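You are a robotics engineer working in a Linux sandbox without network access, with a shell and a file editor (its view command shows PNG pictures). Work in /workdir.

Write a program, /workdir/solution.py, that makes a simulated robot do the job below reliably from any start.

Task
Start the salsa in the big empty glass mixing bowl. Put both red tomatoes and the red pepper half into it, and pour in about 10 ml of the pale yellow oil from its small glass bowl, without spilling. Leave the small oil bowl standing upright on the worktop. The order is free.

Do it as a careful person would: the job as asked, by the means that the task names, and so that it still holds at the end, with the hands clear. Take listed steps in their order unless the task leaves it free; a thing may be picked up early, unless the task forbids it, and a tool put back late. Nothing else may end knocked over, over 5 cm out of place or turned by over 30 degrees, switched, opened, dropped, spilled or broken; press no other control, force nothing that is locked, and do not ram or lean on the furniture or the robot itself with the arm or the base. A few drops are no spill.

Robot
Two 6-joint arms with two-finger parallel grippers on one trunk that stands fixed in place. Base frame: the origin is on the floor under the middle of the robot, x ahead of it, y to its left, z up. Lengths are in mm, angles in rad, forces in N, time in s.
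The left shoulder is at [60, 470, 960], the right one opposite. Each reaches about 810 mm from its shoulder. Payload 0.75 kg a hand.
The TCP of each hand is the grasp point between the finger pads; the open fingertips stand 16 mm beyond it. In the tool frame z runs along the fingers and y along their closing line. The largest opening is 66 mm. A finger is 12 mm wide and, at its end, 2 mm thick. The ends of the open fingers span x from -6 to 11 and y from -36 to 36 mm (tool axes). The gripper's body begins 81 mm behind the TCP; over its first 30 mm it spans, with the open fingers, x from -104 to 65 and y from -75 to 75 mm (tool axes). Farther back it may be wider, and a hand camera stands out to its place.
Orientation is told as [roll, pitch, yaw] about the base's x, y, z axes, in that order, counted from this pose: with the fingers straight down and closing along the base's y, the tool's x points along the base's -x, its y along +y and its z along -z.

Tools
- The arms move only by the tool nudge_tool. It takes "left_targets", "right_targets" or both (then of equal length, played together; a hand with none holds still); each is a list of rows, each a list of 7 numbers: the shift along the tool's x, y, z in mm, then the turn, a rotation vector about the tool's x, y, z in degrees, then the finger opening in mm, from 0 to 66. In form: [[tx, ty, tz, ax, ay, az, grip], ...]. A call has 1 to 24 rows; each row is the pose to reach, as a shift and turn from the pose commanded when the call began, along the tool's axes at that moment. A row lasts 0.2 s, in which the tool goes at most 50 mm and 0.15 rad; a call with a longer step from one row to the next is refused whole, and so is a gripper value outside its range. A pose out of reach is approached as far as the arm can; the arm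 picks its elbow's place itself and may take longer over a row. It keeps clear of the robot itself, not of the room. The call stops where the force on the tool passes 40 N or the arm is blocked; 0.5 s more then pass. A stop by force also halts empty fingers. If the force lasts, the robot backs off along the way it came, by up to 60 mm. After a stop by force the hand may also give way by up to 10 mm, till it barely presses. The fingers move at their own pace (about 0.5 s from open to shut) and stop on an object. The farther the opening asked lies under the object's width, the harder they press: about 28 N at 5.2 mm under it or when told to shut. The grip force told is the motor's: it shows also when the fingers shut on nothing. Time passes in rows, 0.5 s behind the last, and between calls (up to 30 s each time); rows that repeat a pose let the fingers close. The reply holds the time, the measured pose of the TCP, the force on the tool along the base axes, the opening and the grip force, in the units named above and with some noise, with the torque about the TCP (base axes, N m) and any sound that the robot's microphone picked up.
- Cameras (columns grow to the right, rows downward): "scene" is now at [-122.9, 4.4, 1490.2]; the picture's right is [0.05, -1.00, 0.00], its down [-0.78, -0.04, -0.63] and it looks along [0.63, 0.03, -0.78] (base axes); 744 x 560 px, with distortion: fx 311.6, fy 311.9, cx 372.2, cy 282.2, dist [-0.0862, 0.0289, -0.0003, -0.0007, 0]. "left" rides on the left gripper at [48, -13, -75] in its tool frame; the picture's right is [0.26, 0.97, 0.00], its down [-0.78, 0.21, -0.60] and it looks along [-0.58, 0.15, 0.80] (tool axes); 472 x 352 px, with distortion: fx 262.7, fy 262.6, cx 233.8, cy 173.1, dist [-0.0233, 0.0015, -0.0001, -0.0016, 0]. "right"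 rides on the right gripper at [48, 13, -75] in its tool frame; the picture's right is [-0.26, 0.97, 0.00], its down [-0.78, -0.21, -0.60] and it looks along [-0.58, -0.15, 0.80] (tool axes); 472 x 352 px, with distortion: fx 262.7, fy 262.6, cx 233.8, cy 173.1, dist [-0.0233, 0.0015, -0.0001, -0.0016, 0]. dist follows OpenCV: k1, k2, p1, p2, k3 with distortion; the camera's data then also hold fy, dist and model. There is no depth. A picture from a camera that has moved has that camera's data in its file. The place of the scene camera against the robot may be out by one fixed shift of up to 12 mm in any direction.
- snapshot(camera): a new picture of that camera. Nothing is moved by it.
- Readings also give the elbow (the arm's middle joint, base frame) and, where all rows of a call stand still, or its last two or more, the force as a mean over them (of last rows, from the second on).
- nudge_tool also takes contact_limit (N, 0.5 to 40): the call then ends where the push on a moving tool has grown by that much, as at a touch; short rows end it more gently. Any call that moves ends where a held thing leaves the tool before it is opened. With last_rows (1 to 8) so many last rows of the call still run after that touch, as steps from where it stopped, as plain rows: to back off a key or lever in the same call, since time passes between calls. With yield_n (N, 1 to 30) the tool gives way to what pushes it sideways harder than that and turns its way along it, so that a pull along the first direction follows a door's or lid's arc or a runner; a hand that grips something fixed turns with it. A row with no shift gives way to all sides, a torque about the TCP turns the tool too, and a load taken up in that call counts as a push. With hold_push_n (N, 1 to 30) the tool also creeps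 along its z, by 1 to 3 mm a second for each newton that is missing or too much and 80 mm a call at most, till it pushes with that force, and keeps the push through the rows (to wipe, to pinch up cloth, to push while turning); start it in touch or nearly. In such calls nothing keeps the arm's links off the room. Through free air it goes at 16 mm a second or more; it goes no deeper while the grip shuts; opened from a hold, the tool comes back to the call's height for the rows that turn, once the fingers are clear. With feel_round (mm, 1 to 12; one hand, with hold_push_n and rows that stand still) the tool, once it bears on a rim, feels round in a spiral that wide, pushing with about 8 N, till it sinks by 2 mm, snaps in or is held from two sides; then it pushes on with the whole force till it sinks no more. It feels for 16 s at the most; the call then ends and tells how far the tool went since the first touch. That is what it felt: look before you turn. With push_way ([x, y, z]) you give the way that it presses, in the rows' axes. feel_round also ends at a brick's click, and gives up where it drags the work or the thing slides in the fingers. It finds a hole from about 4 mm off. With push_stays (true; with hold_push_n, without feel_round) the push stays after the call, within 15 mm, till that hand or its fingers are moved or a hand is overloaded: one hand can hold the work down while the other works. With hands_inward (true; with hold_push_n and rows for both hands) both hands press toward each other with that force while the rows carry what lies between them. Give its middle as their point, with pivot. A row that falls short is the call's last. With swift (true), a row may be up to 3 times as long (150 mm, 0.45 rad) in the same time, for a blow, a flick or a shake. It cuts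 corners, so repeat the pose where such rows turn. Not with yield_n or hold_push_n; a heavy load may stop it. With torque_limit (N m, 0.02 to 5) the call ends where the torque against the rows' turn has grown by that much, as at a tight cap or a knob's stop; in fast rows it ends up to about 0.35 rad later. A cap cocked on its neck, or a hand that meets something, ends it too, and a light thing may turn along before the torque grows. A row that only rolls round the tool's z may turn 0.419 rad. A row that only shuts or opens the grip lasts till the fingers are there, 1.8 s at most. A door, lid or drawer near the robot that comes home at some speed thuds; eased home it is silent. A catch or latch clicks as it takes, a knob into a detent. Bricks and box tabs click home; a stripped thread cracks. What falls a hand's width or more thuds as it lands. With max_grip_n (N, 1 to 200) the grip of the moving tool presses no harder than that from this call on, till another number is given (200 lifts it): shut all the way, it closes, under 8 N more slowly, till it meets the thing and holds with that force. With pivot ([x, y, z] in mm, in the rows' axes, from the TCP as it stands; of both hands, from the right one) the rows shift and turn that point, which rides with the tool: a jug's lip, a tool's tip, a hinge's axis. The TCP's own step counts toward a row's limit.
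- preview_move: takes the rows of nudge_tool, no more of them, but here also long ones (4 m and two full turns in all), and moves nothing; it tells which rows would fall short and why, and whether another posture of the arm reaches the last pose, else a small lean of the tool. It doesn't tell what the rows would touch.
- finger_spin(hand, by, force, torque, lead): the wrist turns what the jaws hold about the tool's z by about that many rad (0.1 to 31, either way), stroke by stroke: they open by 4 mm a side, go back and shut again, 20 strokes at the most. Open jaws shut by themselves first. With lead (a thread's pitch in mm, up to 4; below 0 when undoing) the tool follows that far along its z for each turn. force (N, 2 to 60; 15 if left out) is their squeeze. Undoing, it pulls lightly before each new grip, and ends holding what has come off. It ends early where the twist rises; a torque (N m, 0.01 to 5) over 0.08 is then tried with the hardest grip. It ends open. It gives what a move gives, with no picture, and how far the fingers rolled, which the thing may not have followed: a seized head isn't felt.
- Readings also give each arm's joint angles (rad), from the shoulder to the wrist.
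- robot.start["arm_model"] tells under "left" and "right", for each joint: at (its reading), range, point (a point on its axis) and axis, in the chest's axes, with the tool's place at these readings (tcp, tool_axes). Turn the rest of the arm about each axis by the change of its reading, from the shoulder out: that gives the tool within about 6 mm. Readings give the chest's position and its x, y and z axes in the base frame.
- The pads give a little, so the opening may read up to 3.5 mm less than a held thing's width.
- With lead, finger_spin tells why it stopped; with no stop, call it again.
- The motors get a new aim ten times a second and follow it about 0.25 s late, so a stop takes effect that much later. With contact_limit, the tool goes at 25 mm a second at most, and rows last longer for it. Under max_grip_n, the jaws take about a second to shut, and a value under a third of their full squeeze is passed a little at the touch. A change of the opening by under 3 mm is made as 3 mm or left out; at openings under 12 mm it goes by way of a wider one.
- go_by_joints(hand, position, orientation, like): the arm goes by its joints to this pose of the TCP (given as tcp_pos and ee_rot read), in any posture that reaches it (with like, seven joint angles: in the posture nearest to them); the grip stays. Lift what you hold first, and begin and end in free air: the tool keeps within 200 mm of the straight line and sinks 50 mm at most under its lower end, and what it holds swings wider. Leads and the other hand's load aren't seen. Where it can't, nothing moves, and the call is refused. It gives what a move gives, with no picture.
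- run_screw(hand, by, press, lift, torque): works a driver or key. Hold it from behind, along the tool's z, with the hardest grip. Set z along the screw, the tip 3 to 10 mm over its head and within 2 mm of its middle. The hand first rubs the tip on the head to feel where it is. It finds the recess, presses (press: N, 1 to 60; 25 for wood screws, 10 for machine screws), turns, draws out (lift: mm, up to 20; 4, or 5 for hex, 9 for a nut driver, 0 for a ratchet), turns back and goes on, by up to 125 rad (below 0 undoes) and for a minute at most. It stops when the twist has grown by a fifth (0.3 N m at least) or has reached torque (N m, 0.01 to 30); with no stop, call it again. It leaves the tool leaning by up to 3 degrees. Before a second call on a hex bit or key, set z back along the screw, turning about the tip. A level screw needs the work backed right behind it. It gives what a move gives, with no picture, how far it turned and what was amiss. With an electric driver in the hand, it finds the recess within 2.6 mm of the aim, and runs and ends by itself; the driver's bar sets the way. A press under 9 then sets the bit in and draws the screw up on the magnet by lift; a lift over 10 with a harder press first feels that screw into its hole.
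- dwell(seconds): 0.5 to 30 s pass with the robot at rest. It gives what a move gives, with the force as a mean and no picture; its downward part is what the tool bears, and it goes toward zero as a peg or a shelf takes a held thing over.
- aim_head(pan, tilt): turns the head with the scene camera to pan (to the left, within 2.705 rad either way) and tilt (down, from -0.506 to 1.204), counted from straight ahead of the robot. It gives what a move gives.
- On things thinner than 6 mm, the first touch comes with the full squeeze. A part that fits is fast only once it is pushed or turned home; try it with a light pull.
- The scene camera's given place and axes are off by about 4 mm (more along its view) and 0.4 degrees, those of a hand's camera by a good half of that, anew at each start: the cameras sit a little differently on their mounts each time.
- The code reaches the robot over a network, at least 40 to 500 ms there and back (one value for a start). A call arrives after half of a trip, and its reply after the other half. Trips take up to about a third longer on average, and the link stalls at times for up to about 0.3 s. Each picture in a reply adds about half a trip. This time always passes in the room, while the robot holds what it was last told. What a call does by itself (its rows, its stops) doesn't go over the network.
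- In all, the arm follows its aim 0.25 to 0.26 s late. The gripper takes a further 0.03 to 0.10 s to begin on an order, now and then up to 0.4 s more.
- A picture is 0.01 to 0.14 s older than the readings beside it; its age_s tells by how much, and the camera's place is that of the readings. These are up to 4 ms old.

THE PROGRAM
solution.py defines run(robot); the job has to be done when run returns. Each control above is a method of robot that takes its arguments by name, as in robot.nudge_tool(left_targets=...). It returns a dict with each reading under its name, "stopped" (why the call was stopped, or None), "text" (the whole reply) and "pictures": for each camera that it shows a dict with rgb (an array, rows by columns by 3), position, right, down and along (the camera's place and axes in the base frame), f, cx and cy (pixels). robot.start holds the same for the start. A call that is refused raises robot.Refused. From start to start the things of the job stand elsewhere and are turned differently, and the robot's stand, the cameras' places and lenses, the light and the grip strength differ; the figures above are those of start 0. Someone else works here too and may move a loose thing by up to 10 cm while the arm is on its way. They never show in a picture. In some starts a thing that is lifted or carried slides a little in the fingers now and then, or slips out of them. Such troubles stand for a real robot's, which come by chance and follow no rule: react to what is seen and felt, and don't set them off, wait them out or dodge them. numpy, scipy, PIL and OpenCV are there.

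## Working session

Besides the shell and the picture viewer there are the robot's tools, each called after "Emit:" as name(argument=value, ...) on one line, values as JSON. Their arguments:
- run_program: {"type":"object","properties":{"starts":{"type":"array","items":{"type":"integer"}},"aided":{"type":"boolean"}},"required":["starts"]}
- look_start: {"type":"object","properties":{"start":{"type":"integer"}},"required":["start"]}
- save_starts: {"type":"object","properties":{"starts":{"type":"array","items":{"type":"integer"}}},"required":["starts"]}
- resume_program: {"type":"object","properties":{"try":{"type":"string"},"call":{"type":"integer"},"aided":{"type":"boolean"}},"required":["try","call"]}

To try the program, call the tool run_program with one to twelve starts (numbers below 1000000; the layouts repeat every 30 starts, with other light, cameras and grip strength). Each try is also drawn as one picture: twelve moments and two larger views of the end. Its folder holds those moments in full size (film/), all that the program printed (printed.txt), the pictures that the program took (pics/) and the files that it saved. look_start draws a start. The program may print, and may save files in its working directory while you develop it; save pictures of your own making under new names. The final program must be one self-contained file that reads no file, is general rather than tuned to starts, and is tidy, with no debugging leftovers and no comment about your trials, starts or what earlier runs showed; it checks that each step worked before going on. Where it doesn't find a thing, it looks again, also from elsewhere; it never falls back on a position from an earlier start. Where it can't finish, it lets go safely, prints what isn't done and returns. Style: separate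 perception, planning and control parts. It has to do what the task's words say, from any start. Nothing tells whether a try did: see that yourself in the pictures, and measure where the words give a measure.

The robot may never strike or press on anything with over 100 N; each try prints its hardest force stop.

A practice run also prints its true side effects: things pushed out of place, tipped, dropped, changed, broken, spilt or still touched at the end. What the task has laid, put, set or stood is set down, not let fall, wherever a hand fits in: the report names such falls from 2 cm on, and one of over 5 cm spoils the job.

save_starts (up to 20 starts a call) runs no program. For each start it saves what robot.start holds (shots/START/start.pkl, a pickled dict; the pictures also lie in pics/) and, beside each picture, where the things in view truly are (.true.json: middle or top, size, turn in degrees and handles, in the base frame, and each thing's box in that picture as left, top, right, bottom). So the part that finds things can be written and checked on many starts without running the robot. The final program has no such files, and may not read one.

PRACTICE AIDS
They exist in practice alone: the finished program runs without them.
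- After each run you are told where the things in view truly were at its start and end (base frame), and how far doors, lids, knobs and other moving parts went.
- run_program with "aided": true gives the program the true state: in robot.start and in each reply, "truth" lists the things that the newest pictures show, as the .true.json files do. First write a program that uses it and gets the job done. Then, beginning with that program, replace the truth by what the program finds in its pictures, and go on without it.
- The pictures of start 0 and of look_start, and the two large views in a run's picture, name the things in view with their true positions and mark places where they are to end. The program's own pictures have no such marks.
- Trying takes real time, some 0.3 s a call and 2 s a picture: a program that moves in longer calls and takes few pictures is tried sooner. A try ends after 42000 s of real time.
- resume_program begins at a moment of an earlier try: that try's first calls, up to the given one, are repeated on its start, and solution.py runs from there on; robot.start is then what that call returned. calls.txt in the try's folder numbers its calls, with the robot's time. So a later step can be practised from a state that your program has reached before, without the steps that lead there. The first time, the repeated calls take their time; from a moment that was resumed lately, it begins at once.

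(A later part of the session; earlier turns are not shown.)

```bash
cd /workdir; ls; cat src/a_base.py src/b_view.py
```

```text
ex1.py
ex2.py
ex3.py
ex4.py
ex5.py
exq.py
fake.py
hull.npy
lay.py
ld.py
lib0.py
mk.py
mont.py
pics
runs
shots
show.py
solution.py
src
start0
t1.py
t10.py
t11.py
t2.py
t3.py
t4.py
t5.py
t6.py
t7.py
t8.py
t9.py
v
vis.py
import cv2
import numpy as np
from scipy.optimize import least_squares
from scipy.spatial.transform import Rotation

# All lengths are in mm, angles in rad, volumes in ml.
TOP = 900.0                      # height of the worktop
UP = np.array([0.0, 0.0, 1.0])
FINGERS_DOWN = np.diag([-1.0, 1.0, -1.0])
OPEN = 66.0


class Trouble(Exception):
    """A step that cannot be carried on."""


# ---------------------------------------------------------------- geometry

def turn(vector):
    return cv2.Rodrigues(np.asarray(vector, float))[0]


def turn_of(matrix):
    return Rotation.from_matrix(matrix).as_rotvec()


def norm(v):
    return np.linalg.norm(v, axis=-1)


def unit(v):
    return v / norm(v)[..., None]


def heading(angle):
    angle = np.asarray(angle, float)
    return np.stack([np.cos(angle), np.sin(angle), np.zeros_like(angle)], -1)


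def bearing(v):
    return float(np.arctan2(v[1], v[0]))


def at_height(point, z):
    return np.array([point[0], point[1], z], float)


def tool_axes(azimuth, lean, spin=0.0):
    """Fingers leaning from straight down toward the azimuth, spun about themselves."""
    return turn(UP * azimuth) @ turn([0, -lean, 0]) @ FINGERS_DOWN @ turn(UP * spin)


class Pose:
    """A place p and axes R (as columns)."""

    def __init__(self, p, R):
        self.p, self.R = np.array(p, float), np.array(R, float)

    def __matmul__(self, other):
        return Pose(self.outer(other.p), self.R @ other.R)

    def inverse(self):
        return Pose(-self.R.T @ self.p, self.R.T)

    def outer(self, points):
        return np.asarray(points, float) @ self.R.T + self.p

    def inner(self, points):
        return (np.asarray(points, float) - self.p) @ self.R

    def shifted(self, shift):
        return Pose(self.p + shift, self.R)

    def turned(self, vector, about):
        R = turn(vector)
        return Pose(about + R @ (self.p - about), R @ self.R)

    def gap(self, other):
        return norm(other.p - self.p), norm(turn_of(other.R @ self.R.T))

    def toward(self, other, share):
        return Pose(self.p + share * (other.p - self.p), turn(share * turn_of(other.R @ self.R.T)) @ self.R)


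class Chain:
    """The kinematics of one arm, from the robot's own arm model."""

    def __init__(self, model, chest):
        self.used = [i for i, axis in enumerate(model["axis"]) if any(axis)]
        self.axes = unit(np.array(model["axis"], float)[self.used]) @ chest.R.T
        self.points = chest.outer(np.array(model["point"], float)[self.used])
        self.zero = np.array(model["at"], float)[self.used]
        self.limits = np.array(model["range"], float)[self.used]
        tool_turn = Rotation.from_matrix(np.array(model["tool_axes"], float).T).as_matrix()
        self.tool = chest @ Pose(model["tcp"], tool_turn)
        self.shoulder = self.points[1]
        self.reach = norm(self.points[2] - self.points[1]) + norm(self.points[4] - self.points[2])
        self.wrist = self.tool.inner(self.points[4])

    def forward(self, q):
        """The tool's pose, and each joint's axis and point."""
        R, t, axes, points = np.eye(3), np.zeros(3), [], []
        for axis, point, angle in zip(self.axes, self.points, q - self.zero):
            axes.append(R @ axis)
            points.append(R @ point + t)
            step = turn(axis * angle)
            t, R = t + R @ (point - step @ point), R @ step
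        return Pose(t, R) @ self.tool, np.array(axes), np.array(points)

    def stretch(self, pose):
        """How much of the arm's length is left over at this pose."""
        return self.reach - norm(pose.outer(self.wrist) - self.shoulder)

    def allows(self, q, margin=0.03):
        return bool(np.all(q > self.limits[:, 0] + margin) and np.all(q < self.limits[:, 1] - margin))

    def inverse(self, pose, q):
        """The joint angles near q for this pose, or None."""
        q = np.array(q, float)
        for _ in range(40):
            now, axes, points = self.forward(q)
            miss = np.r_[pose.p - now.p, 200 * turn_of(pose.R @ now.R.T)]
            if norm(miss) < 0.05:
                return q
            J = np.vstack([np.cross(axes, now.p - points).T, 200 * axes.T])
            step = np.linalg.solve(J.T @ J + 4 * np.eye(6), J.T @ miss)
            q = q + step * min(1.0, 0.4 / np.abs(step).max())
        return None


# ---------------------------------------------------------------- perception: pictures

def blur(image, sigma):
    return cv2.GaussianBlur(image, (0, 0), sigma)


def masked_blur(image, mask, sigma):
    mask = mask.astype(np.float32)
    return blur(image * mask, sigma) / (blur(mask, sigma) + 1e-4)


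def plane_grid(low, high, step, z):
    x, y = np.meshgrid(np.arange(low[0], high[0], step), np.arange(low[1], high[1], step), indexing="ij")
    return np.stack([x, y, np.full(x.shape, float(z))], -1)


def peak_offset(before, at, after):
    bend = before - 2 * at + after
    return 0.5 * (before - after) / bend if bend < 0 else 0.0


class View:
    """One picture with its camera's pose."""

    def __init__(self, picture):
        self.rgb = picture["rgb"].astype(np.float32)
        # Greenness against the axis from lamp light to daylight: oil is above the worktop's value, red far below.
        self.tint = np.log(self.rgb + 8) @ np.float32([-0.6, 1.0, -0.4])
        self.grey = np.log(self.rgb.mean(2) + 8)
        axes = np.column_stack([picture["right"], picture["down"], picture["along"]])
        self.pose = Pose(picture["position"], Rotation.from_matrix(axes).as_matrix())
        self.f = float(picture["f"])
        self.K = np.array([[self.f, 0, picture["cx"]], [0, picture.get("fy", self.f), picture["cy"]], [0, 0, 1]])
        self.dist = np.array(picture.get("dist", np.zeros(5)), float)
        smooth = blur(self.rgb.max(2), 2)
        lit = smooth > 0.42 * np.percentile(smooth, 85)
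        self.free = cv2.erode(lit.astype(np.uint8), np.ones((5, 5), np.uint8)).astype(np.float32)

    def project(self, points):
        c = self.pose.inner(points)
        x, y = (np.clip(c[..., i] / np.maximum(c[..., 2], 1e-6), -2, 2) for i in (0, 1))
        k1, k2, p1, p2, k3 = self.dist
        r2 = x * x + y * y
        gain = 1 + r2 * (k1 + r2 * (k2 + r2 * k3))
        u = x * gain + 2 * p1 * x * y + p2 * (r2 + 2 * x * x)
        v = y * gain + 2 * p2 * x * y + p1 * (r2 + 2 * y * y)
        return np.stack([self.K[0, 0] * u + self.K[0, 2], self.K[1, 1] * v + self.K[1, 2]], -1)

    def rays(self, pixels):
        pixels = np.asarray(pixels, float)
        flat = cv2.undistortPointsIter(pixels.reshape(-1, 1, 2), self.K, self.dist, None, None, (3, 30, 1e-9))
        flat = flat.reshape(pixels.shape)
        return unit(np.concatenate([flat, np.ones_like(flat[..., :1])], -1) @ self.pose.R.T)

    def on_plane(self, pixels, z):
        rays = self.rays(pixels)
        return self.pose.p + rays * (z - self.pose.p[2]) / np.minimum(rays[..., 2:], -1e-6)

    def sample(self, image, points, method=cv2.INTER_LINEAR):
        """The image's values at a two-dimensional array of points; 0 outside the picture."""
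        pixels = self.project(points).astype(np.float32)
        return cv2.remap(image, pixels[..., 0], pixels[..., 1], method, borderMode=cv2.BORDER_CONSTANT)

    def shows(self, points):
        """Which points lie in the picture and not behind the robot's dark parts."""
        return self.sample(self.free, points) > 0.99


class Worktop:
    """A map of the worktop's speckle, in which a hand's camera finds its true pose."""

    STEP, HALF = 1.5, 16

    def __init__(self, view):
        self.points = plane_grid((120, -850), (1150, 850), self.STEP, TOP)
        self.known = view.shows(self.points)
        self.grain = self.grain_of(view.sample(view.grey, self.points, cv2.INTER_CUBIC), self.known, 0.5)

    @staticmethod
    def grain_of(grey, mask, fine):
        band = masked_blur(grey, mask, fine) - masked_blur(grey, mask, 3)
        band /= np.sqrt(masked_blur(band * band, mask, 9) + 1e-5)
        return (np.clip(band, -2.5, 2.5) * mask).astype(np.float32)

    def matches(self, view, search, avoid):
        """Pairs of points: where the view's pose puts a patch of speckle, and where the map has it."""
        height = view.pose.p[2] - TOP
        far = 2.4 * height + 60
        middle = (view.pose.p[:2] - self.points[0, 0, :2]) / self.STEP
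        i0, j0 = np.maximum(middle - far / self.STEP, 0).astype(int)
        i1, j1 = np.maximum(middle + far / self.STEP, 0).astype(int)
        points, grain = self.points[i0:i1, j0:j1], self.grain[i0:i1, j0:j1]
        half, edge = self.HALF, self.HALF + search
        if min(grain.shape) <= 2 * edge:
            return np.zeros((0, 3)), np.zeros((0, 3))
        rays = points - view.pose.p
        mask = view.shows(points) & (norm(rays) < far) & self.known[i0:i1, j0:j1]
        for centre, radius in avoid:
            mask &= norm(np.cross(unit(rays), centre - view.pose.p)) > radius
        grey = blur(view.grey, max(0.5, 0.5 * self.STEP * view.f / height))
        seen = self.grain_of(view.sample(grey, points), mask, 1.0)
        filled = cv2.boxFilter(mask.astype(np.float32), -1, (2 * half + 1,) * 2)
        stride = int(np.clip(np.sqrt(mask.sum() / 300), 6, 30))
        here, there = [], []
        for i in range(edge, seen.shape[0] - edge, stride):
            for j in range(edge, seen.shape[1] - edge, stride):
                if filled[i, j] < 0.7:
                    continue
                fit = cv2.matchTemplate(grain[i - edge:i + edge + 1, j - edge:j + edge + 1],
                                        seen[i - half:i + half + 1, j - half:j + half + 1], cv2.TM_CCORR_NORMED)
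                a, b = np.unravel_index(fit.argmax(), fit.shape)
                if 0 < min(a, b) and max(a, b) < 2 * search and fit[a, b] > (0.3 if search > 10 else 0.45):
                    shift = [a + peak_offset(*fit[a - 1:a + 2, b]) - search,
                             b + peak_offset(*fit[a, b - 1:b + 2]) - search, 0]
                    here.append(points[i, j])
                    there.append(points[i, j] + self.STEP * np.array(shift))
        return np.reshape(here, (-1, 3)), np.reshape(there, (-1, 3))

    def locate(self, view, rough, avoid=()):
        """Corrects the view's pose. Returns the correction's covariance, or None with the pose unchanged."""
        given = view.pose
        for search, tolerance in ([(36, 3.5)] if rough else []) + [(7, 1.5), (3, 1.0)]:
            here, there = self.matches(view, search, avoid)
            good = cv2.findHomography(here[:, :2], there[:, :2], cv2.RANSAC, tolerance)[1] if len(here) > 15 else None
            if good is None or good.sum() < 15:
                view.pose = given
                return None
            good = good.ravel() > 0
            rays, there = view.pose.inner(here[good]), there[good]

            def misses(x):
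                p, world = given.p + x[:3], rays @ (turn(x[3:]) @ given.R).T
                hits = p + world * (TOP - p[2]) / world[:, 2:]
                return np.r_[(hits - there)[:, :2].ravel() / 0.5, x[:3] / 20, x[3:] / 0.1]

            fit = least_squares(misses, np.zeros(6), loss="soft_l1", x_scale=[1, 1, 1, 0.005, 0.005, 0.005])
            view.pose = Pose(given.p + fit.x[:3], turn(fit.x[3:]) @ given.R)
        return 12 * np.linalg.inv(fit.jac.T @ fit.jac)


class Calibration:
    """A Kalman filter for the gap between an arm's readings and its pose on the worktop's map.

    Its state: six joint offsets, the map's shift, turn and scale, and the shift and turn of the camera on its mount.
    """

    SPREAD = np.r_[0.02, 0.01, 0.01, 0.05, 0.05, 0.03, [10.0] * 3, [0.007] * 3, 0.015, [1.6] * 3, [0.004] * 3]
    DRIFT = np.r_[[0.001] * 6, [0.8] * 3, [0.0] * 10]
    NOISE = np.r_[[0.4] * 3, [0.0015] * 3]
    MIDDLE = np.array([450.0, 0.0, TOP])

    def __init__(self, chain, mount):
        self.chain, self.mount = chain, mount
        self.x, self.cov, self.count = np.zeros(19), np.diag(self.SPREAD ** 2), 0

    def tool(self, q):
        pose = self.chain.forward(q + self.x[:6])[0]
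        R = turn(self.x[9:12])
        return Pose(self.MIDDLE + self.x[6:9] + (1 + self.x[12]) * R @ (pose.p - self.MIDDLE), R @ pose.R)

    def joints(self, pose, q):
        """The readings near q at which the tool truly has this pose, or None."""
        R = turn(self.x[9:12]).T
        plain = Pose(self.MIDDLE + R @ (pose.p - self.MIDDLE - self.x[6:9]) / (1 + self.x[12]), R @ pose.R)
        q = self.chain.inverse(plain, q + self.x[:6])
        return None if q is None else q - self.x[:6]

    def camera_on_tool(self):
        return self.mount @ Pose(self.x[13:16], turn(self.x[16:19]))

    def camera(self, q):
        return self.tool(q) @ self.camera_on_tool()

    def learn(self, q, seen, seen_cov):
        expected = self.camera(q)
        _, axes, points = self.chain.forward(q + self.x[:6])
        lever, none = expected.p - self.MIDDLE, np.zeros((3, 3))
        H = np.block([[np.cross(axes, expected.p - points).T, np.eye(3), np.cross(np.eye(3), lever).T,
                       lever[:, None], expected.R, none],
                      [axes.T, none, np.eye(3), np.zeros((3, 1)), none, expected.R]])
        miss = np.r_[seen.p - expected.p, turn_of(seen.R @ expected.R.T)]
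        self.cov = self.cov + np.diag(self.DRIFT ** 2)
        gain = self.cov @ H.T @ np.linalg.inv(H @ self.cov @ H.T + seen_cov + np.diag(self.NOISE ** 2))
        self.x, self.cov = self.x + gain @ miss, (np.eye(19) - gain @ H) @ self.cov
        self.count += 1
```

```bash
cd /workdir; cat src/e_arm.py src/x_dbg.py exq.py ex4.py ex5.py ld.py t11.py fake.py t9.py show.py mk.py
```

```text
# ---------------------------------------------------------------- control: one arm

class Arm:
    """Moves one hand to true poses, leading each soft joint by what its friction and sag take."""

    SAG = np.array([0.0, -0.008, -0.004, 0.0, 0.0, 0.0])
    FRICTION = np.array([0.003, 0.013, 0.009, 0.004, 0.006, 0.003])

    def __init__(self, robot, side):
        start = robot.start
        self.robot, self.side = robot, side
        chest = Pose(start["chest position"], Rotation.from_matrix(np.array(start["chest axes"]).T).as_matrix())
        self.chain = Chain(start["arm_model"][side], chest)
        self.read(start)
        self.aim = self.reading
        picture = (start["pictures"] if side in start["pictures"] else robot.snapshot(camera=side)["pictures"])[side]
        self.calibration = Calibration(self.chain, self.reading.inverse() @ View(picture).pose)
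        self.sag, self.friction, self.way = self.SAG.copy(), self.FRICTION.copy(), np.zeros(6)
        self.grip = self.width

    def read(self, reply):
        self.reading = Pose(reply[self.side + "_tcp_pos"],
                            Rotation.from_euler("xyz", reply[self.side + "_ee_rot"]).as_matrix() @ FINGERS_DOWN)
        q = np.array(reply[self.side + "_joint angles"], float)[self.chain.used]
        finer = self.chain.inverse(self.reading, q)
        self.q = finer if finer is not None and np.abs(finer - q).max() < 0.01 else q
        self.width = reply[self.side + "_width"]

    @property
    def pose(self):
        return self.calibration.tool(self.q)

    def play(self, aims, **options):
        """Sends the aims as rows; returns why the robot stopped, or None."""
        for first in range(0, len(aims), 24):
            part = aims[first:first + 24]
            rows = [[*map(float, self.aim.inner(aim.p)), *map(float, np.degrees(turn_of(self.aim.R.T @ aim.R))),
                     float(self.grip)] for aim in part]
            reply = self.robot.nudge_tool(**{self.side + "_targets": rows}, **options)
            self.read(reply)
            self.aim = self.reading if reply["stopped"] else part[-1]
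            if reply["stopped"]:
                return reply["stopped"]
        return None

    def track(self, poses, step, swing):
        """Joint readings along straight lines through the poses, easing in and out."""
        poses = [self.pose] + list(poses)
        spans = [max(d / step, a / swing, 1e-6) for d, a in (u.gap(v) for u, v in zip(poses, poses[1:]))]
        marks = np.r_[0, np.cumsum(spans)]
        count = int(np.ceil(marks[-1])) + (2 if marks[-1] > 0.5 else 0)
        speeds = np.minimum(1, np.minimum(np.arange(1, count + 1), np.arange(count, 0, -1)) / 3)
        q, track = self.q, []
        for mark in np.cumsum(speeds) / speeds.sum() * marks[-1]:
            k = min(int(np.searchsorted(marks, mark)), len(spans)) - 1
            q = self.calibration.joints(poses[k].toward(poses[k + 1], (mark - marks[k]) / spans[k]), q)
            if q is None or not self.chain.allows(q):
                raise Trouble(f"the {self.side} arm cannot reach along its way")
            track.append(q)
        return track

    def follow(self, poses, step=30.0, swing=0.09, **options):
        """Moves through the poses; returns why the robot stopped, or None."""
        last, aims, way = self.q, [], self.way
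        moved = np.zeros(6, bool)
        for q in self.track(poses, step, swing):
            goes = np.abs(q - last) > 0.0012
            moved |= goes
            way, last = np.where(goes, np.sign(q - last), way), np.where(goes, q, last)
            aim = self.chain.forward(q + self.sag + way * self.friction)[0]
            before = aims[-1] if aims else self.aim
            distance, angle = before.gap(aim)
            pieces = int(max(distance / 45, angle / 0.14)) + 1
            aims += [before.toward(aim, (k + 1) / pieces) for k in range(pieces)]
        stopped = self.play(aims + aims[-1:], **options)
        self.way = way
        if not stopped:
            miss = np.clip(q - self.q, -0.02, 0.02) * moved
            self.sag = np.clip(self.sag + 0.6 * miss, self.SAG - 0.03, self.SAG + 0.03)
            self.friction = np.clip(self.friction + 0.3 * miss * way, 0.3 * self.FRICTION, 2.5 * self.FRICTION)
            if np.abs(q - self.q).max() > 0.035:
                # More than friction explains: the robot has cut the command short, so take it from the readings.
                self.aim = self.chain.forward(self.q + self.sag + way * self.friction)[0]
        return stopped

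    def go(self, *poses, within=None, **options):
        """Moves through the poses and, with a tolerance, corrects until the last is met."""
        stopped = self.follow(poses, **options)
        for _ in range(4 if within else 0):
            distance, angle = self.pose.gap(poses[-1])
            if stopped or (distance < within and angle < within / 150):
                break
            stopped = self.follow(poses[-1:], **options)
        return stopped

    def set_grip(self, width, force=None):
        self.grip = width
        return self.play([self.aim] * 3, **({"max_grip_n": force} if force else {}))

    def look(self, worktop, avoid=()):
        """A new picture of this hand's camera, with its true pose."""
        view = View(self.robot.snapshot(camera=self.side)["pictures"][self.side])
        read = view.pose @ self.calibration.mount.inverse()
        q = self.chain.inverse(read, self.q)
        if q is not None and np.abs(q - self.q).max() < 0.03:
            self.q = q
        view.pose = self.calibration.camera(self.q)
        cov = worktop.locate(view, self.calibration.count < 2, avoid)
        view.located = cov is not None
        if view.located:
            self.calibration.learn(self.q, view.pose, cov)
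            view.pose = self.calibration.camera(self.q)
        return view


import pickle, time
np.set_printoptions(suppress=True, precision=2, linewidth=200)
LOG=[]
class Rec:
    def __init__(s,r): s.r=r; s.start=r.start; s.Refused=r.Refused; s.n=0; s.t=0
    def __getattr__(s,name):
        f=getattr(s.r,name)
        def g(**kw):
            rep=f(**kw); s.n+=1; s.t=rep.get('t',s.t)
            if 'truth' in rep: s.truth=rep['truth']
            if rep.get('stopped'): print('  [%d] STOP'%s.n,rep['stopped'])
            for line in rep.get('text','').split('\n'):
                if 'sound' in line or 'heard' in line: print('  [%d]'%s.n,line)
            if name=='nudge_tool':
                s.rep=rep
                for line in rep['text'].split('\n'):
                    if not line.startswith(('t:','left_','right_','chest','head','left joints','right joints')): print('  [%d] TEXT'%s.n,line)
            if name=='snapshot': s.pic=rep['pictures'][kw['camera']]
            return rep
        return g
def truth(robot,name):
    T=getattr(robot,'truth',None) or robot.start['truth']
    return [t for t in T if t['name']==name]
def keep(robot,tag,view=None,**kw):
    T=getattr(robot,'truth',None)
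    LOG.append(dict(tag=tag,n=robot.n,t=robot.t,pic=robot.pic,pose=(view.pose.p,view.pose.R) if view else None,truth=T,**kw))
def dump(robot): pickle.dump((robot.start,LOG),open('log.pkl','wb'))
def PR(p): return (p.p,p.R)
def go(arm,*poses,**kw):
    n=arm.robot.n; s=arm.go(*poses,**kw); a=arm.pose; b=poses[-1]
    print('[%d] go'%arm.robot.n,arm.side,b.p,'calls',arm.robot.n-n,'err',a.p-b.p,np.degrees(turn_of(a.R@b.R.T)),'w',arm.width,s or '')
    return s
def look(arm,W,tag='',**kw):
    t=time.process_time(); e=arm.calibration.camera(arm.q); v=arm.look(W,**kw)
    print('[%d] look'%arm.robot.n,tag,arm.side,v.located,'upd',v.pose.p-e.p,np.degrees(turn_of(v.pose.R@e.R.T)),'cpu %.2f'%(time.process_time()-t))
    keep(arm.robot,tag,v,side=arm.side,tool=PR(arm.pose),q=arm.q,width=arm.width)
    return v
def scene(robot,tag='scene',**kw):
    v=View(robot.snapshot(camera='scene')['pictures']['scene']); keep(robot,tag,v,side='scene',**kw); return v
def quick_disc(v,guess,z=918):
    P=plane_grid(guess[:2]-70,guess[:2]+70,.5,z); t=blur(v.sample(v.tint,P),1.5); ok=v.shows(P)
    m=((t>np.median(t[ok])+.05)&ok).astype(np.uint8); m=cv2.morphologyEx(m,cv2.MORPH_OPEN,np.ones((7,7)))
    c=max(cv2.findContours(m,0,1)[0],key=cv2.contourArea); (j,i),r=cv2.minEnclosingCircle(c)
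    return P[0,0]+[i*.5,j*.5,0],r*.5
def quick_disc(v,guess,z=918):
    P=plane_grid(guess[:2]-70,guess[:2]+70,.5,z); t=blur(v.sample(v.tint,P),1.5); ok=v.shows(P)
    m=((t>np.median(t[ok])+.05)&ok).astype(np.uint8); m=cv2.morphologyEx(m,cv2.MORPH_OPEN,np.ones((7,7)))
    c=max(cv2.findContours(m,0,1)[0],key=cv2.contourArea); (j,i),r=cv2.minEnclosingCircle(c)
    return P[0,0]+[i*.5,j*.5,0],r*.5
def run(robot):
    robot=Rec(robot)
    L,R=Arm(robot,'left'),Arm(robot,'right')
    robot.aim_head(pan=0.,tilt=0.75)
    W=Worktop(scene(robot))
    look(R,W); look(L,W)
    oil=np.array(truth(robot,'oil bowl')[0]['centre']); big=np.array(truth(robot,'glass mixing bowl')[0]['centre'])
    oil_t=oil.copy()
    az=bearing(oil-R.chain.shoulder)
    def survey(oil,tag):
        for d,h,spin in [(0,150,0),(-25,70,0),(-10,55,-.5)]:
            go(R,Pose(oil+heading(az)*d+[0,0,h],tool_axes(az,0,spin)),within=3); v=look(R,W,tag)
            oil,r=quick_disc(v,oil); print('disc',oil,r)
        return oil
    oil=survey(oil,'before')
    big=big+at_height(oil-oil_t,0)
    alpha=.25
    u=heading(az+np.pi-.3)
    z=-np.cos(alpha)*UP-np.sin(alpha)*u; y=np.cos(alpha)*u-np.sin(alpha)*UP
    Rg=np.column_stack([np.cross(y,z),y,z])
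    G=Pose(at_height(oil,936)+42*u-z*2,Rg)
    R.set_grip(22)
    go(R,G.shifted(-z*45),within=2); look(R,W,'pre')
    go(R,G,within=1.5,step=8); look(R,W,'at')
    R.set_grip(0); print('width',R.width); look(R,W,'closed'); print(truth(robot,'oil bowl'))
    G=R.pose; hold=G.inverse()@Pose(at_height(oil,TOP),np.column_stack([heading(bearing(u)+np.pi/2+.4),heading(bearing(u)+np.pi+.4),UP]))
    go(R,G.shifted([0,0,30]),step=8); look(R,W,'lift'); print(truth(robot,'oil bowl'))
    go(R,G.shifted([0,0,120]),step=15); look(R,W,'lift2'); print(truth(robot,'oil bowl'))
    azb=bearing(big-R.chain.shoulder)
    lip=at_height(big,1015)
    def pour(th):
        B=Pose([0,0,0],np.column_stack([heading(azb-np.pi/2-.2),heading(azb-.2),UP])); B=B.shifted(lip-B.outer([43,0,38]))
        return B.turned(B.R[:,1]*th,lip)@hold.inverse()
    go(R,pour(0).shifted([0,0,45]-heading(azb)*20),step=15,swing=.04); look(R,W,'tilt0',avoid=[(big,110)]); go(R,pour(.15).shifted([0,0,35]),step=10,swing=.03); look(R,W,'tilt9',avoid=[(big,110)]); go(R,pour(.3).shifted([0,0,10]),step=10,swing=.03,within=2); look(R,W,'tilt',avoid=[(big,110)]); print(truth(robot,'oil bowl'))
    # left camera from the side
    azl=bearing(lip-L.chain.shoulder)
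    go(L,Pose(lip-heading(azl)*200+[0,0,100],tool_axes(azl,.5,0)));look(L,W,'side')
    go(L,Pose(lip-heading(azl)*130+[0,0,15],tool_axes(azl,1.2,0)));look(L,W,'side')
    for d in [22,26,29,32,35,38,41]:
        go(R,pour(np.radians(d)),step=5,swing=.015,within=1.5); look(R,W,'tilt%d'%d,avoid=[(big,110)]); look(L,W,'side%d'%d); print(truth(robot,'oil bowl'))
        robot.dwell(seconds=2); look(R,W,'tiltw%d'%d,avoid=[(big,110)])
    go(R,pour(.3).shifted([0,0,10]),step=5,swing=.03,within=1.5); look(R,W,'back',avoid=[(big,110)]);look(L,W,'side')
    go(R,pour(0).shifted([0,0,45]-heading(azb)*20),G.shifted([0,0,120]),step=15,swing=.04); look(R,W,'lift2')
    go(R,G.shifted([0,0,15]),step=15,within=2); go(R,G,step=4,within=1); look(R,W,'down')
    R.set_grip(22); go(R,G.shifted(-z*45),step=10); R.set_grip(66)
    survey(oil,'after')
    go(L,Pose(lip-heading(azl)*200+[0,0,100],tool_axes(azl,.5,0)))
    go(L,Pose(at_height(big,1090)-heading(azl)*90,tool_axes(azl,.2,0)));look(L,W,'puddle'); scene(robot)
    dump(robot)
def run(robot):
    robot=Rec(robot)
    R=Arm(robot,'right')
    robot.aim_head(pan=0.,tilt=0.75)
    W=Worktop(scene(robot))
    look(R,W)
    oil=np.array(truth(robot,'oil bowl')[0]['centre'])
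    az=bearing(oil-R.chain.shoulder)
    for d,h,spin in [(0,150,0),(-25,70,.5),(-25,70,1.2)]:
        go(R,Pose(oil+heading(az)*d+[0,0,h],tool_axes(az,0,spin)),within=3) if 0 else R.go(Pose(oil+heading(az)*d+[0,0,h],tool_axes(az,0,-spin))); v=R.look(W); oil,r=quick_disc(v,oil)
    R.set_grip(22)
    def tr(): t=truth(robot,'oil bowl')[0]; return np.array(t['centre']),t['yaw'],t['tilt']
    for alpha,depth,du,gam in [(.3,14,0,0),(.3,14,.1,0),(.3,14,.2,0),(.3,14,.3,0),(.3,10,0,0),(.3,7,0,0),(.45,14,0,0),(.45,10,0,0),(.15,10,0,0),(.3,18,0,0),(.45,18,0,0),(.3,12,0,.3)]:
        u=heading(az+np.pi-.3+du)
        z=-np.cos(alpha)*UP-np.sin(alpha)*u; y=np.cos(alpha)*u-np.sin(alpha)*UP
        def grasp():
            tip=at_height(oil,938)+42*u+z*depth; Rg=turn(y*-gam)@np.column_stack([np.cross(y,z),y,z])
            return Pose(tip-Rg@[2,0,16],Rg)
        G=grasp(); R.go(G.shifted(-z*35),within=2); v=R.look(W)
        P=plane_grid(oil[:2]-70,oil[:2]+70,.5,918); t=blur(v.sample(v.tint,P),1.5); ok=v.shows(P)
        oil,r=quick_disc(v,oil)
        G=grasp(); R.go(G,within=1.2,step=8); v=R.look(W); keep(robot,'at',v,tool=PR(R.pose),oil=oil); a=tr()
        R.set_grip(0); w=R.width; ff=robot.rep['right_finger_force']; v=R.look(W); keep(robot,'closed',v,tool=PR(R.pose)); b=tr(); G=R.pose
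        s=R.go(G.shifted([0,0,15]),step=8); v=R.look(W); keep(robot,'lift',v,tool=PR(R.pose)); c=tr(); lift=R.pose.p-G.p
        B=np.column_stack([np.cross(u,-UP),u,UP])
        print('a %.2f d %d g %.1f r %.1f relaz %.0f w %.1f/%.1f F %.0f | closed'%(alpha,depth,gam,r,np.degrees(bearing(u))-a[1],w,R.width,ff),(b[0]-a[0])@B,b[1]-a[1],b[2],'| lift',(c[0]-lift-a[0])@B,c[1]-a[1],c[2],s or '')
        R.go(G,step=5,within=1.5); R.set_grip(22); R.go(G.shifted(-z*35),step=15); v=R.look(W); oil,r=quick_disc(v,oil); d=tr(); print('      released',(d[0]-a[0])@B,d[1]-a[1])
    dump(robot)
import pickle,sys,os,glob
for f in sorted(glob.glob('/workdir/src/[a-d]_*.py')): exec(open(f).read())
np.set_printoptions(suppress=True,linewidth=200,precision=2)
def load(run):
    start,log=pickle.load(open(run+'/log.pkl','rb'))
    return start,log
def view_of(e):
    v=View(e['pic']); 
    if e['pose']: v.pose=Pose(*e['pose'])
    return v
def bgr(v): return np.uint8(v.rgb[:,:,::-1]).copy()
def tile(ims,cols,out='v/m.png'):
    H=max(i.shape[0] for i in ims); W=max(i.shape[1] for i in ims)
    ims=[i if i.ndim==3 else cv2.cvtColor(i,cv2.COLOR_GRAY2BGR) for i in ims]
    ims=[cv2.copyMakeBorder(i,0,H-i.shape[0],0,W-i.shape[1],0) for i in ims]
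    while len(ims)%cols: ims.append(np.zeros_like(ims[0]))
    cv2.imwrite(out,np.vstack([np.hstack(ims[i:i+cols]) for i in range(0,len(ims),cols)]))
def label(im,s): cv2.putText(im,str(s),(4,16),0,.5,(0,255,0),1); return im
from ld import *
def mount_of(st,h):
    t=Pose(st[h+'_tcp_pos'],Rotation.from_euler('xyz',st[h+'_ee_rot']).as_matrix()@FINGERS_DOWN); return t.inverse()@View(st['pictures'][h]).pose
S=[pickle.load(open(f'shots/{s}/start.pkl','rb')) for s in range(30)]
for h in ('right','left'):
    m=[mount_of(st,h) for st in S]; print(h,np.mean([a.p for a in m],0),np.std([a.p for a in m],0),[st[h+'_width'] for st in S[:5]],np.mean([a.R for a in m],0).T.ravel().round(4))
M=Pose(np.mean([mount_of(st,'right').p for st in S],0),mount_of(S[13],'right').R)
v=View(S[13]['pictures']['right']); v.pose=M
px=np.array([[[90,171.7],[149.2,141.7],[158.8,160],[149.2,220]],[[380,100.8],[324.2,96.7],[325,121.7],[380,215]]])-.3
def offs(v,px):
    out=[]
    dark=np.clip((np.log(np.percentile(v.rgb.mean(2),85)*.5+8)-v.grey)/.5+.5,0,1).astype(np.float32)
    for poly in px:
        c=np.round(poly[1:3].mean(0)).astype(int); H=28;Sx=16
        big=np.zeros(((2*H+1)*8,)*2,np.uint8); cv2.fillPoly(big,[np.round((poly-c+H+.5)*8-.5).astype(np.int32)],255)
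        t=cv2.resize(big,None,fx=1/8,fy=1/8,interpolation=cv2.INTER_AREA).astype(np.float32)/255
        f=cv2.matchTemplate(dark[c[1]-H-Sx:c[1]+H+Sx+1,c[0]-H-Sx:c[0]+H+Sx+1],t,cv2.TM_CCOEFF_NORMED)
        a,b=np.unravel_index(f[1:-1,1:-1].argmax(),(2*Sx-1,2*Sx-1)); a+=1;b+=1
        out.append([b+peak_offset(*f[a,b-1:b+2])-Sx,a+peak_offset(*f[a-1:a+2,b])-Sx,f[a,b]])
    return np.array(out)
O=[]
for st in S:
    o=offs(View(st['pictures']['right']),px); O.append(o)
O=np.array(O); print(O.reshape(30,6)[:14]); good=O[:,:,2]>.85
mean=np.array([O[good[:,k],k,:2].mean(0) for k in range(2)]); print(mean,[O[good[:,k],k,:2].std(0) for k in range(2)],good.sum(0))
px=px+mean[:,None]; d=v.rays(px)
for k,s in enumerate((-1,1)):
    for i in range(4):
        r=d[k,i]; t=(16-M.p[2])/r[2] if i in(1,2) else (s*(42 if i==0 else 37)-M.p[1])/r[1]
        print(s,i,M.p+t*r)
"""Kinematic stand-in for the robot: checks a program's reach offline."""
from ld import *
import json
class Fake:
    class Refused(Exception): pass
    def __init__(s,n):
        s.start=pickle.load(open(f'shots/{n}/start.pkl','rb')); s.start['truth']=json.load(open(f'shots/{n}/pics/000_scene.true.json'))['things']
        s.ch={h:Chain(s.start['arm_model'][h],Pose([0,0,960],np.eye(3))) for h in('left','right')}
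        s.q={h:s.ch[h].zero.copy() for h in s.ch}; s.w={h:66. for h in s.ch}
        s.mount={h:s.ch[h].tool.inverse()@View(s.start['pictures'][h]).pose for h in s.ch}
    def rep(s):
        r={'stopped':None,'t':0,'text':''}
        for h,c in s.ch.items():
            T=c.forward(s.q[h])[0]; r[h+'_tcp_pos']=T.p; r[h+'_ee_rot']=Rotation.from_matrix(T.R@FINGERS_DOWN).as_euler('xyz'); r[h+'_joint angles']=np.insert(s.q[h],2,0); r[h+'_width']=s.w[h]
        return r
    def nudge_tool(s,**kw):
        for h,c in s.ch.items():
            T=c.forward(s.q[h])[0]
            for row in kw.get(h+'_targets',[]):
                s.q[h]=c.inverse(T@Pose(row[:3],turn(np.radians(row[3:6]))),s.q[h]); s.w[h]=row[6]
        return s.rep()
    def dwell(s,**k): return s.rep()
    aim_head=dwell
    def snapshot(s,camera):
        p=dict(s.start['pictures'][camera])
        if camera!='scene':
            T=s.ch[camera].forward(s.q[camera])[0]@s.mount[camera]; p.update(position=T.p,right=T.R[:,0],down=T.R[:,1],along=T.R[:,2])
        return {'pictures':{camera:p},'stopped':None}
from fake import *
g={}; exec(open('solution.py').read(),g)
g['Worktop'].locate=lambda *a:None; g['quick_disc']=lambda v,o:(o,30); g['dump']=lambda r:0
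g['run'](Fake(int(sys.argv[1])))
from ld import *
import re
# show.py run scale cols regex
start,log=load(sys.argv[1]); sc=float(sys.argv[2])
tile([label(cv2.resize(e['pic']['rgb'][:,:,::-1].copy(),None,fx=sc,fy=sc,interpolation=cv2.INTER_CUBIC if sc>1 else cv2.INTER_AREA),f"{e['n']} {e['tag']}") for e in log if re.search(sys.argv[4],f"{e['n']} {e['tag']}")],int(sys.argv[3]))
import sys,cv2,numpy as np
# usage: mk.py out scale cols files...
out=sys.argv[1]; sc=float(sys.argv[2]); cols=int(sys.argv[3]); ims=[]
for f in sys.argv[4:]:
    crop=None
    if '@' in f: f,c=f.split('@'); crop=list(map(int,c.split(',')))
    im=cv2.imread(f)
    if crop: im=im[crop[1]:crop[3],crop[0]:crop[2]]
    im=cv2.resize(im,None,fx=sc,fy=sc,interpolation=cv2.INTER_CUBIC if sc>1 else cv2.INTER_AREA)
    cv2.putText(im,f.split('/')[-1][:-4],(5,18),0,.55,(0,255,0),1); ims.append(im)
H=max(i.shape[0] for i in ims); W=max(i.shape[1] for i in ims)
ims=[cv2.copyMakeBorder(i,0,H-i.shape[0],0,W-i.shape[1],0) for i in ims]
while len(ims)%cols: ims.append(np.zeros_like(ims[0]))
cv2.imwrite(out,np.vstack([np.hstack(ims[i:i+cols]) for i in range(0,len(ims),cols)]))
```

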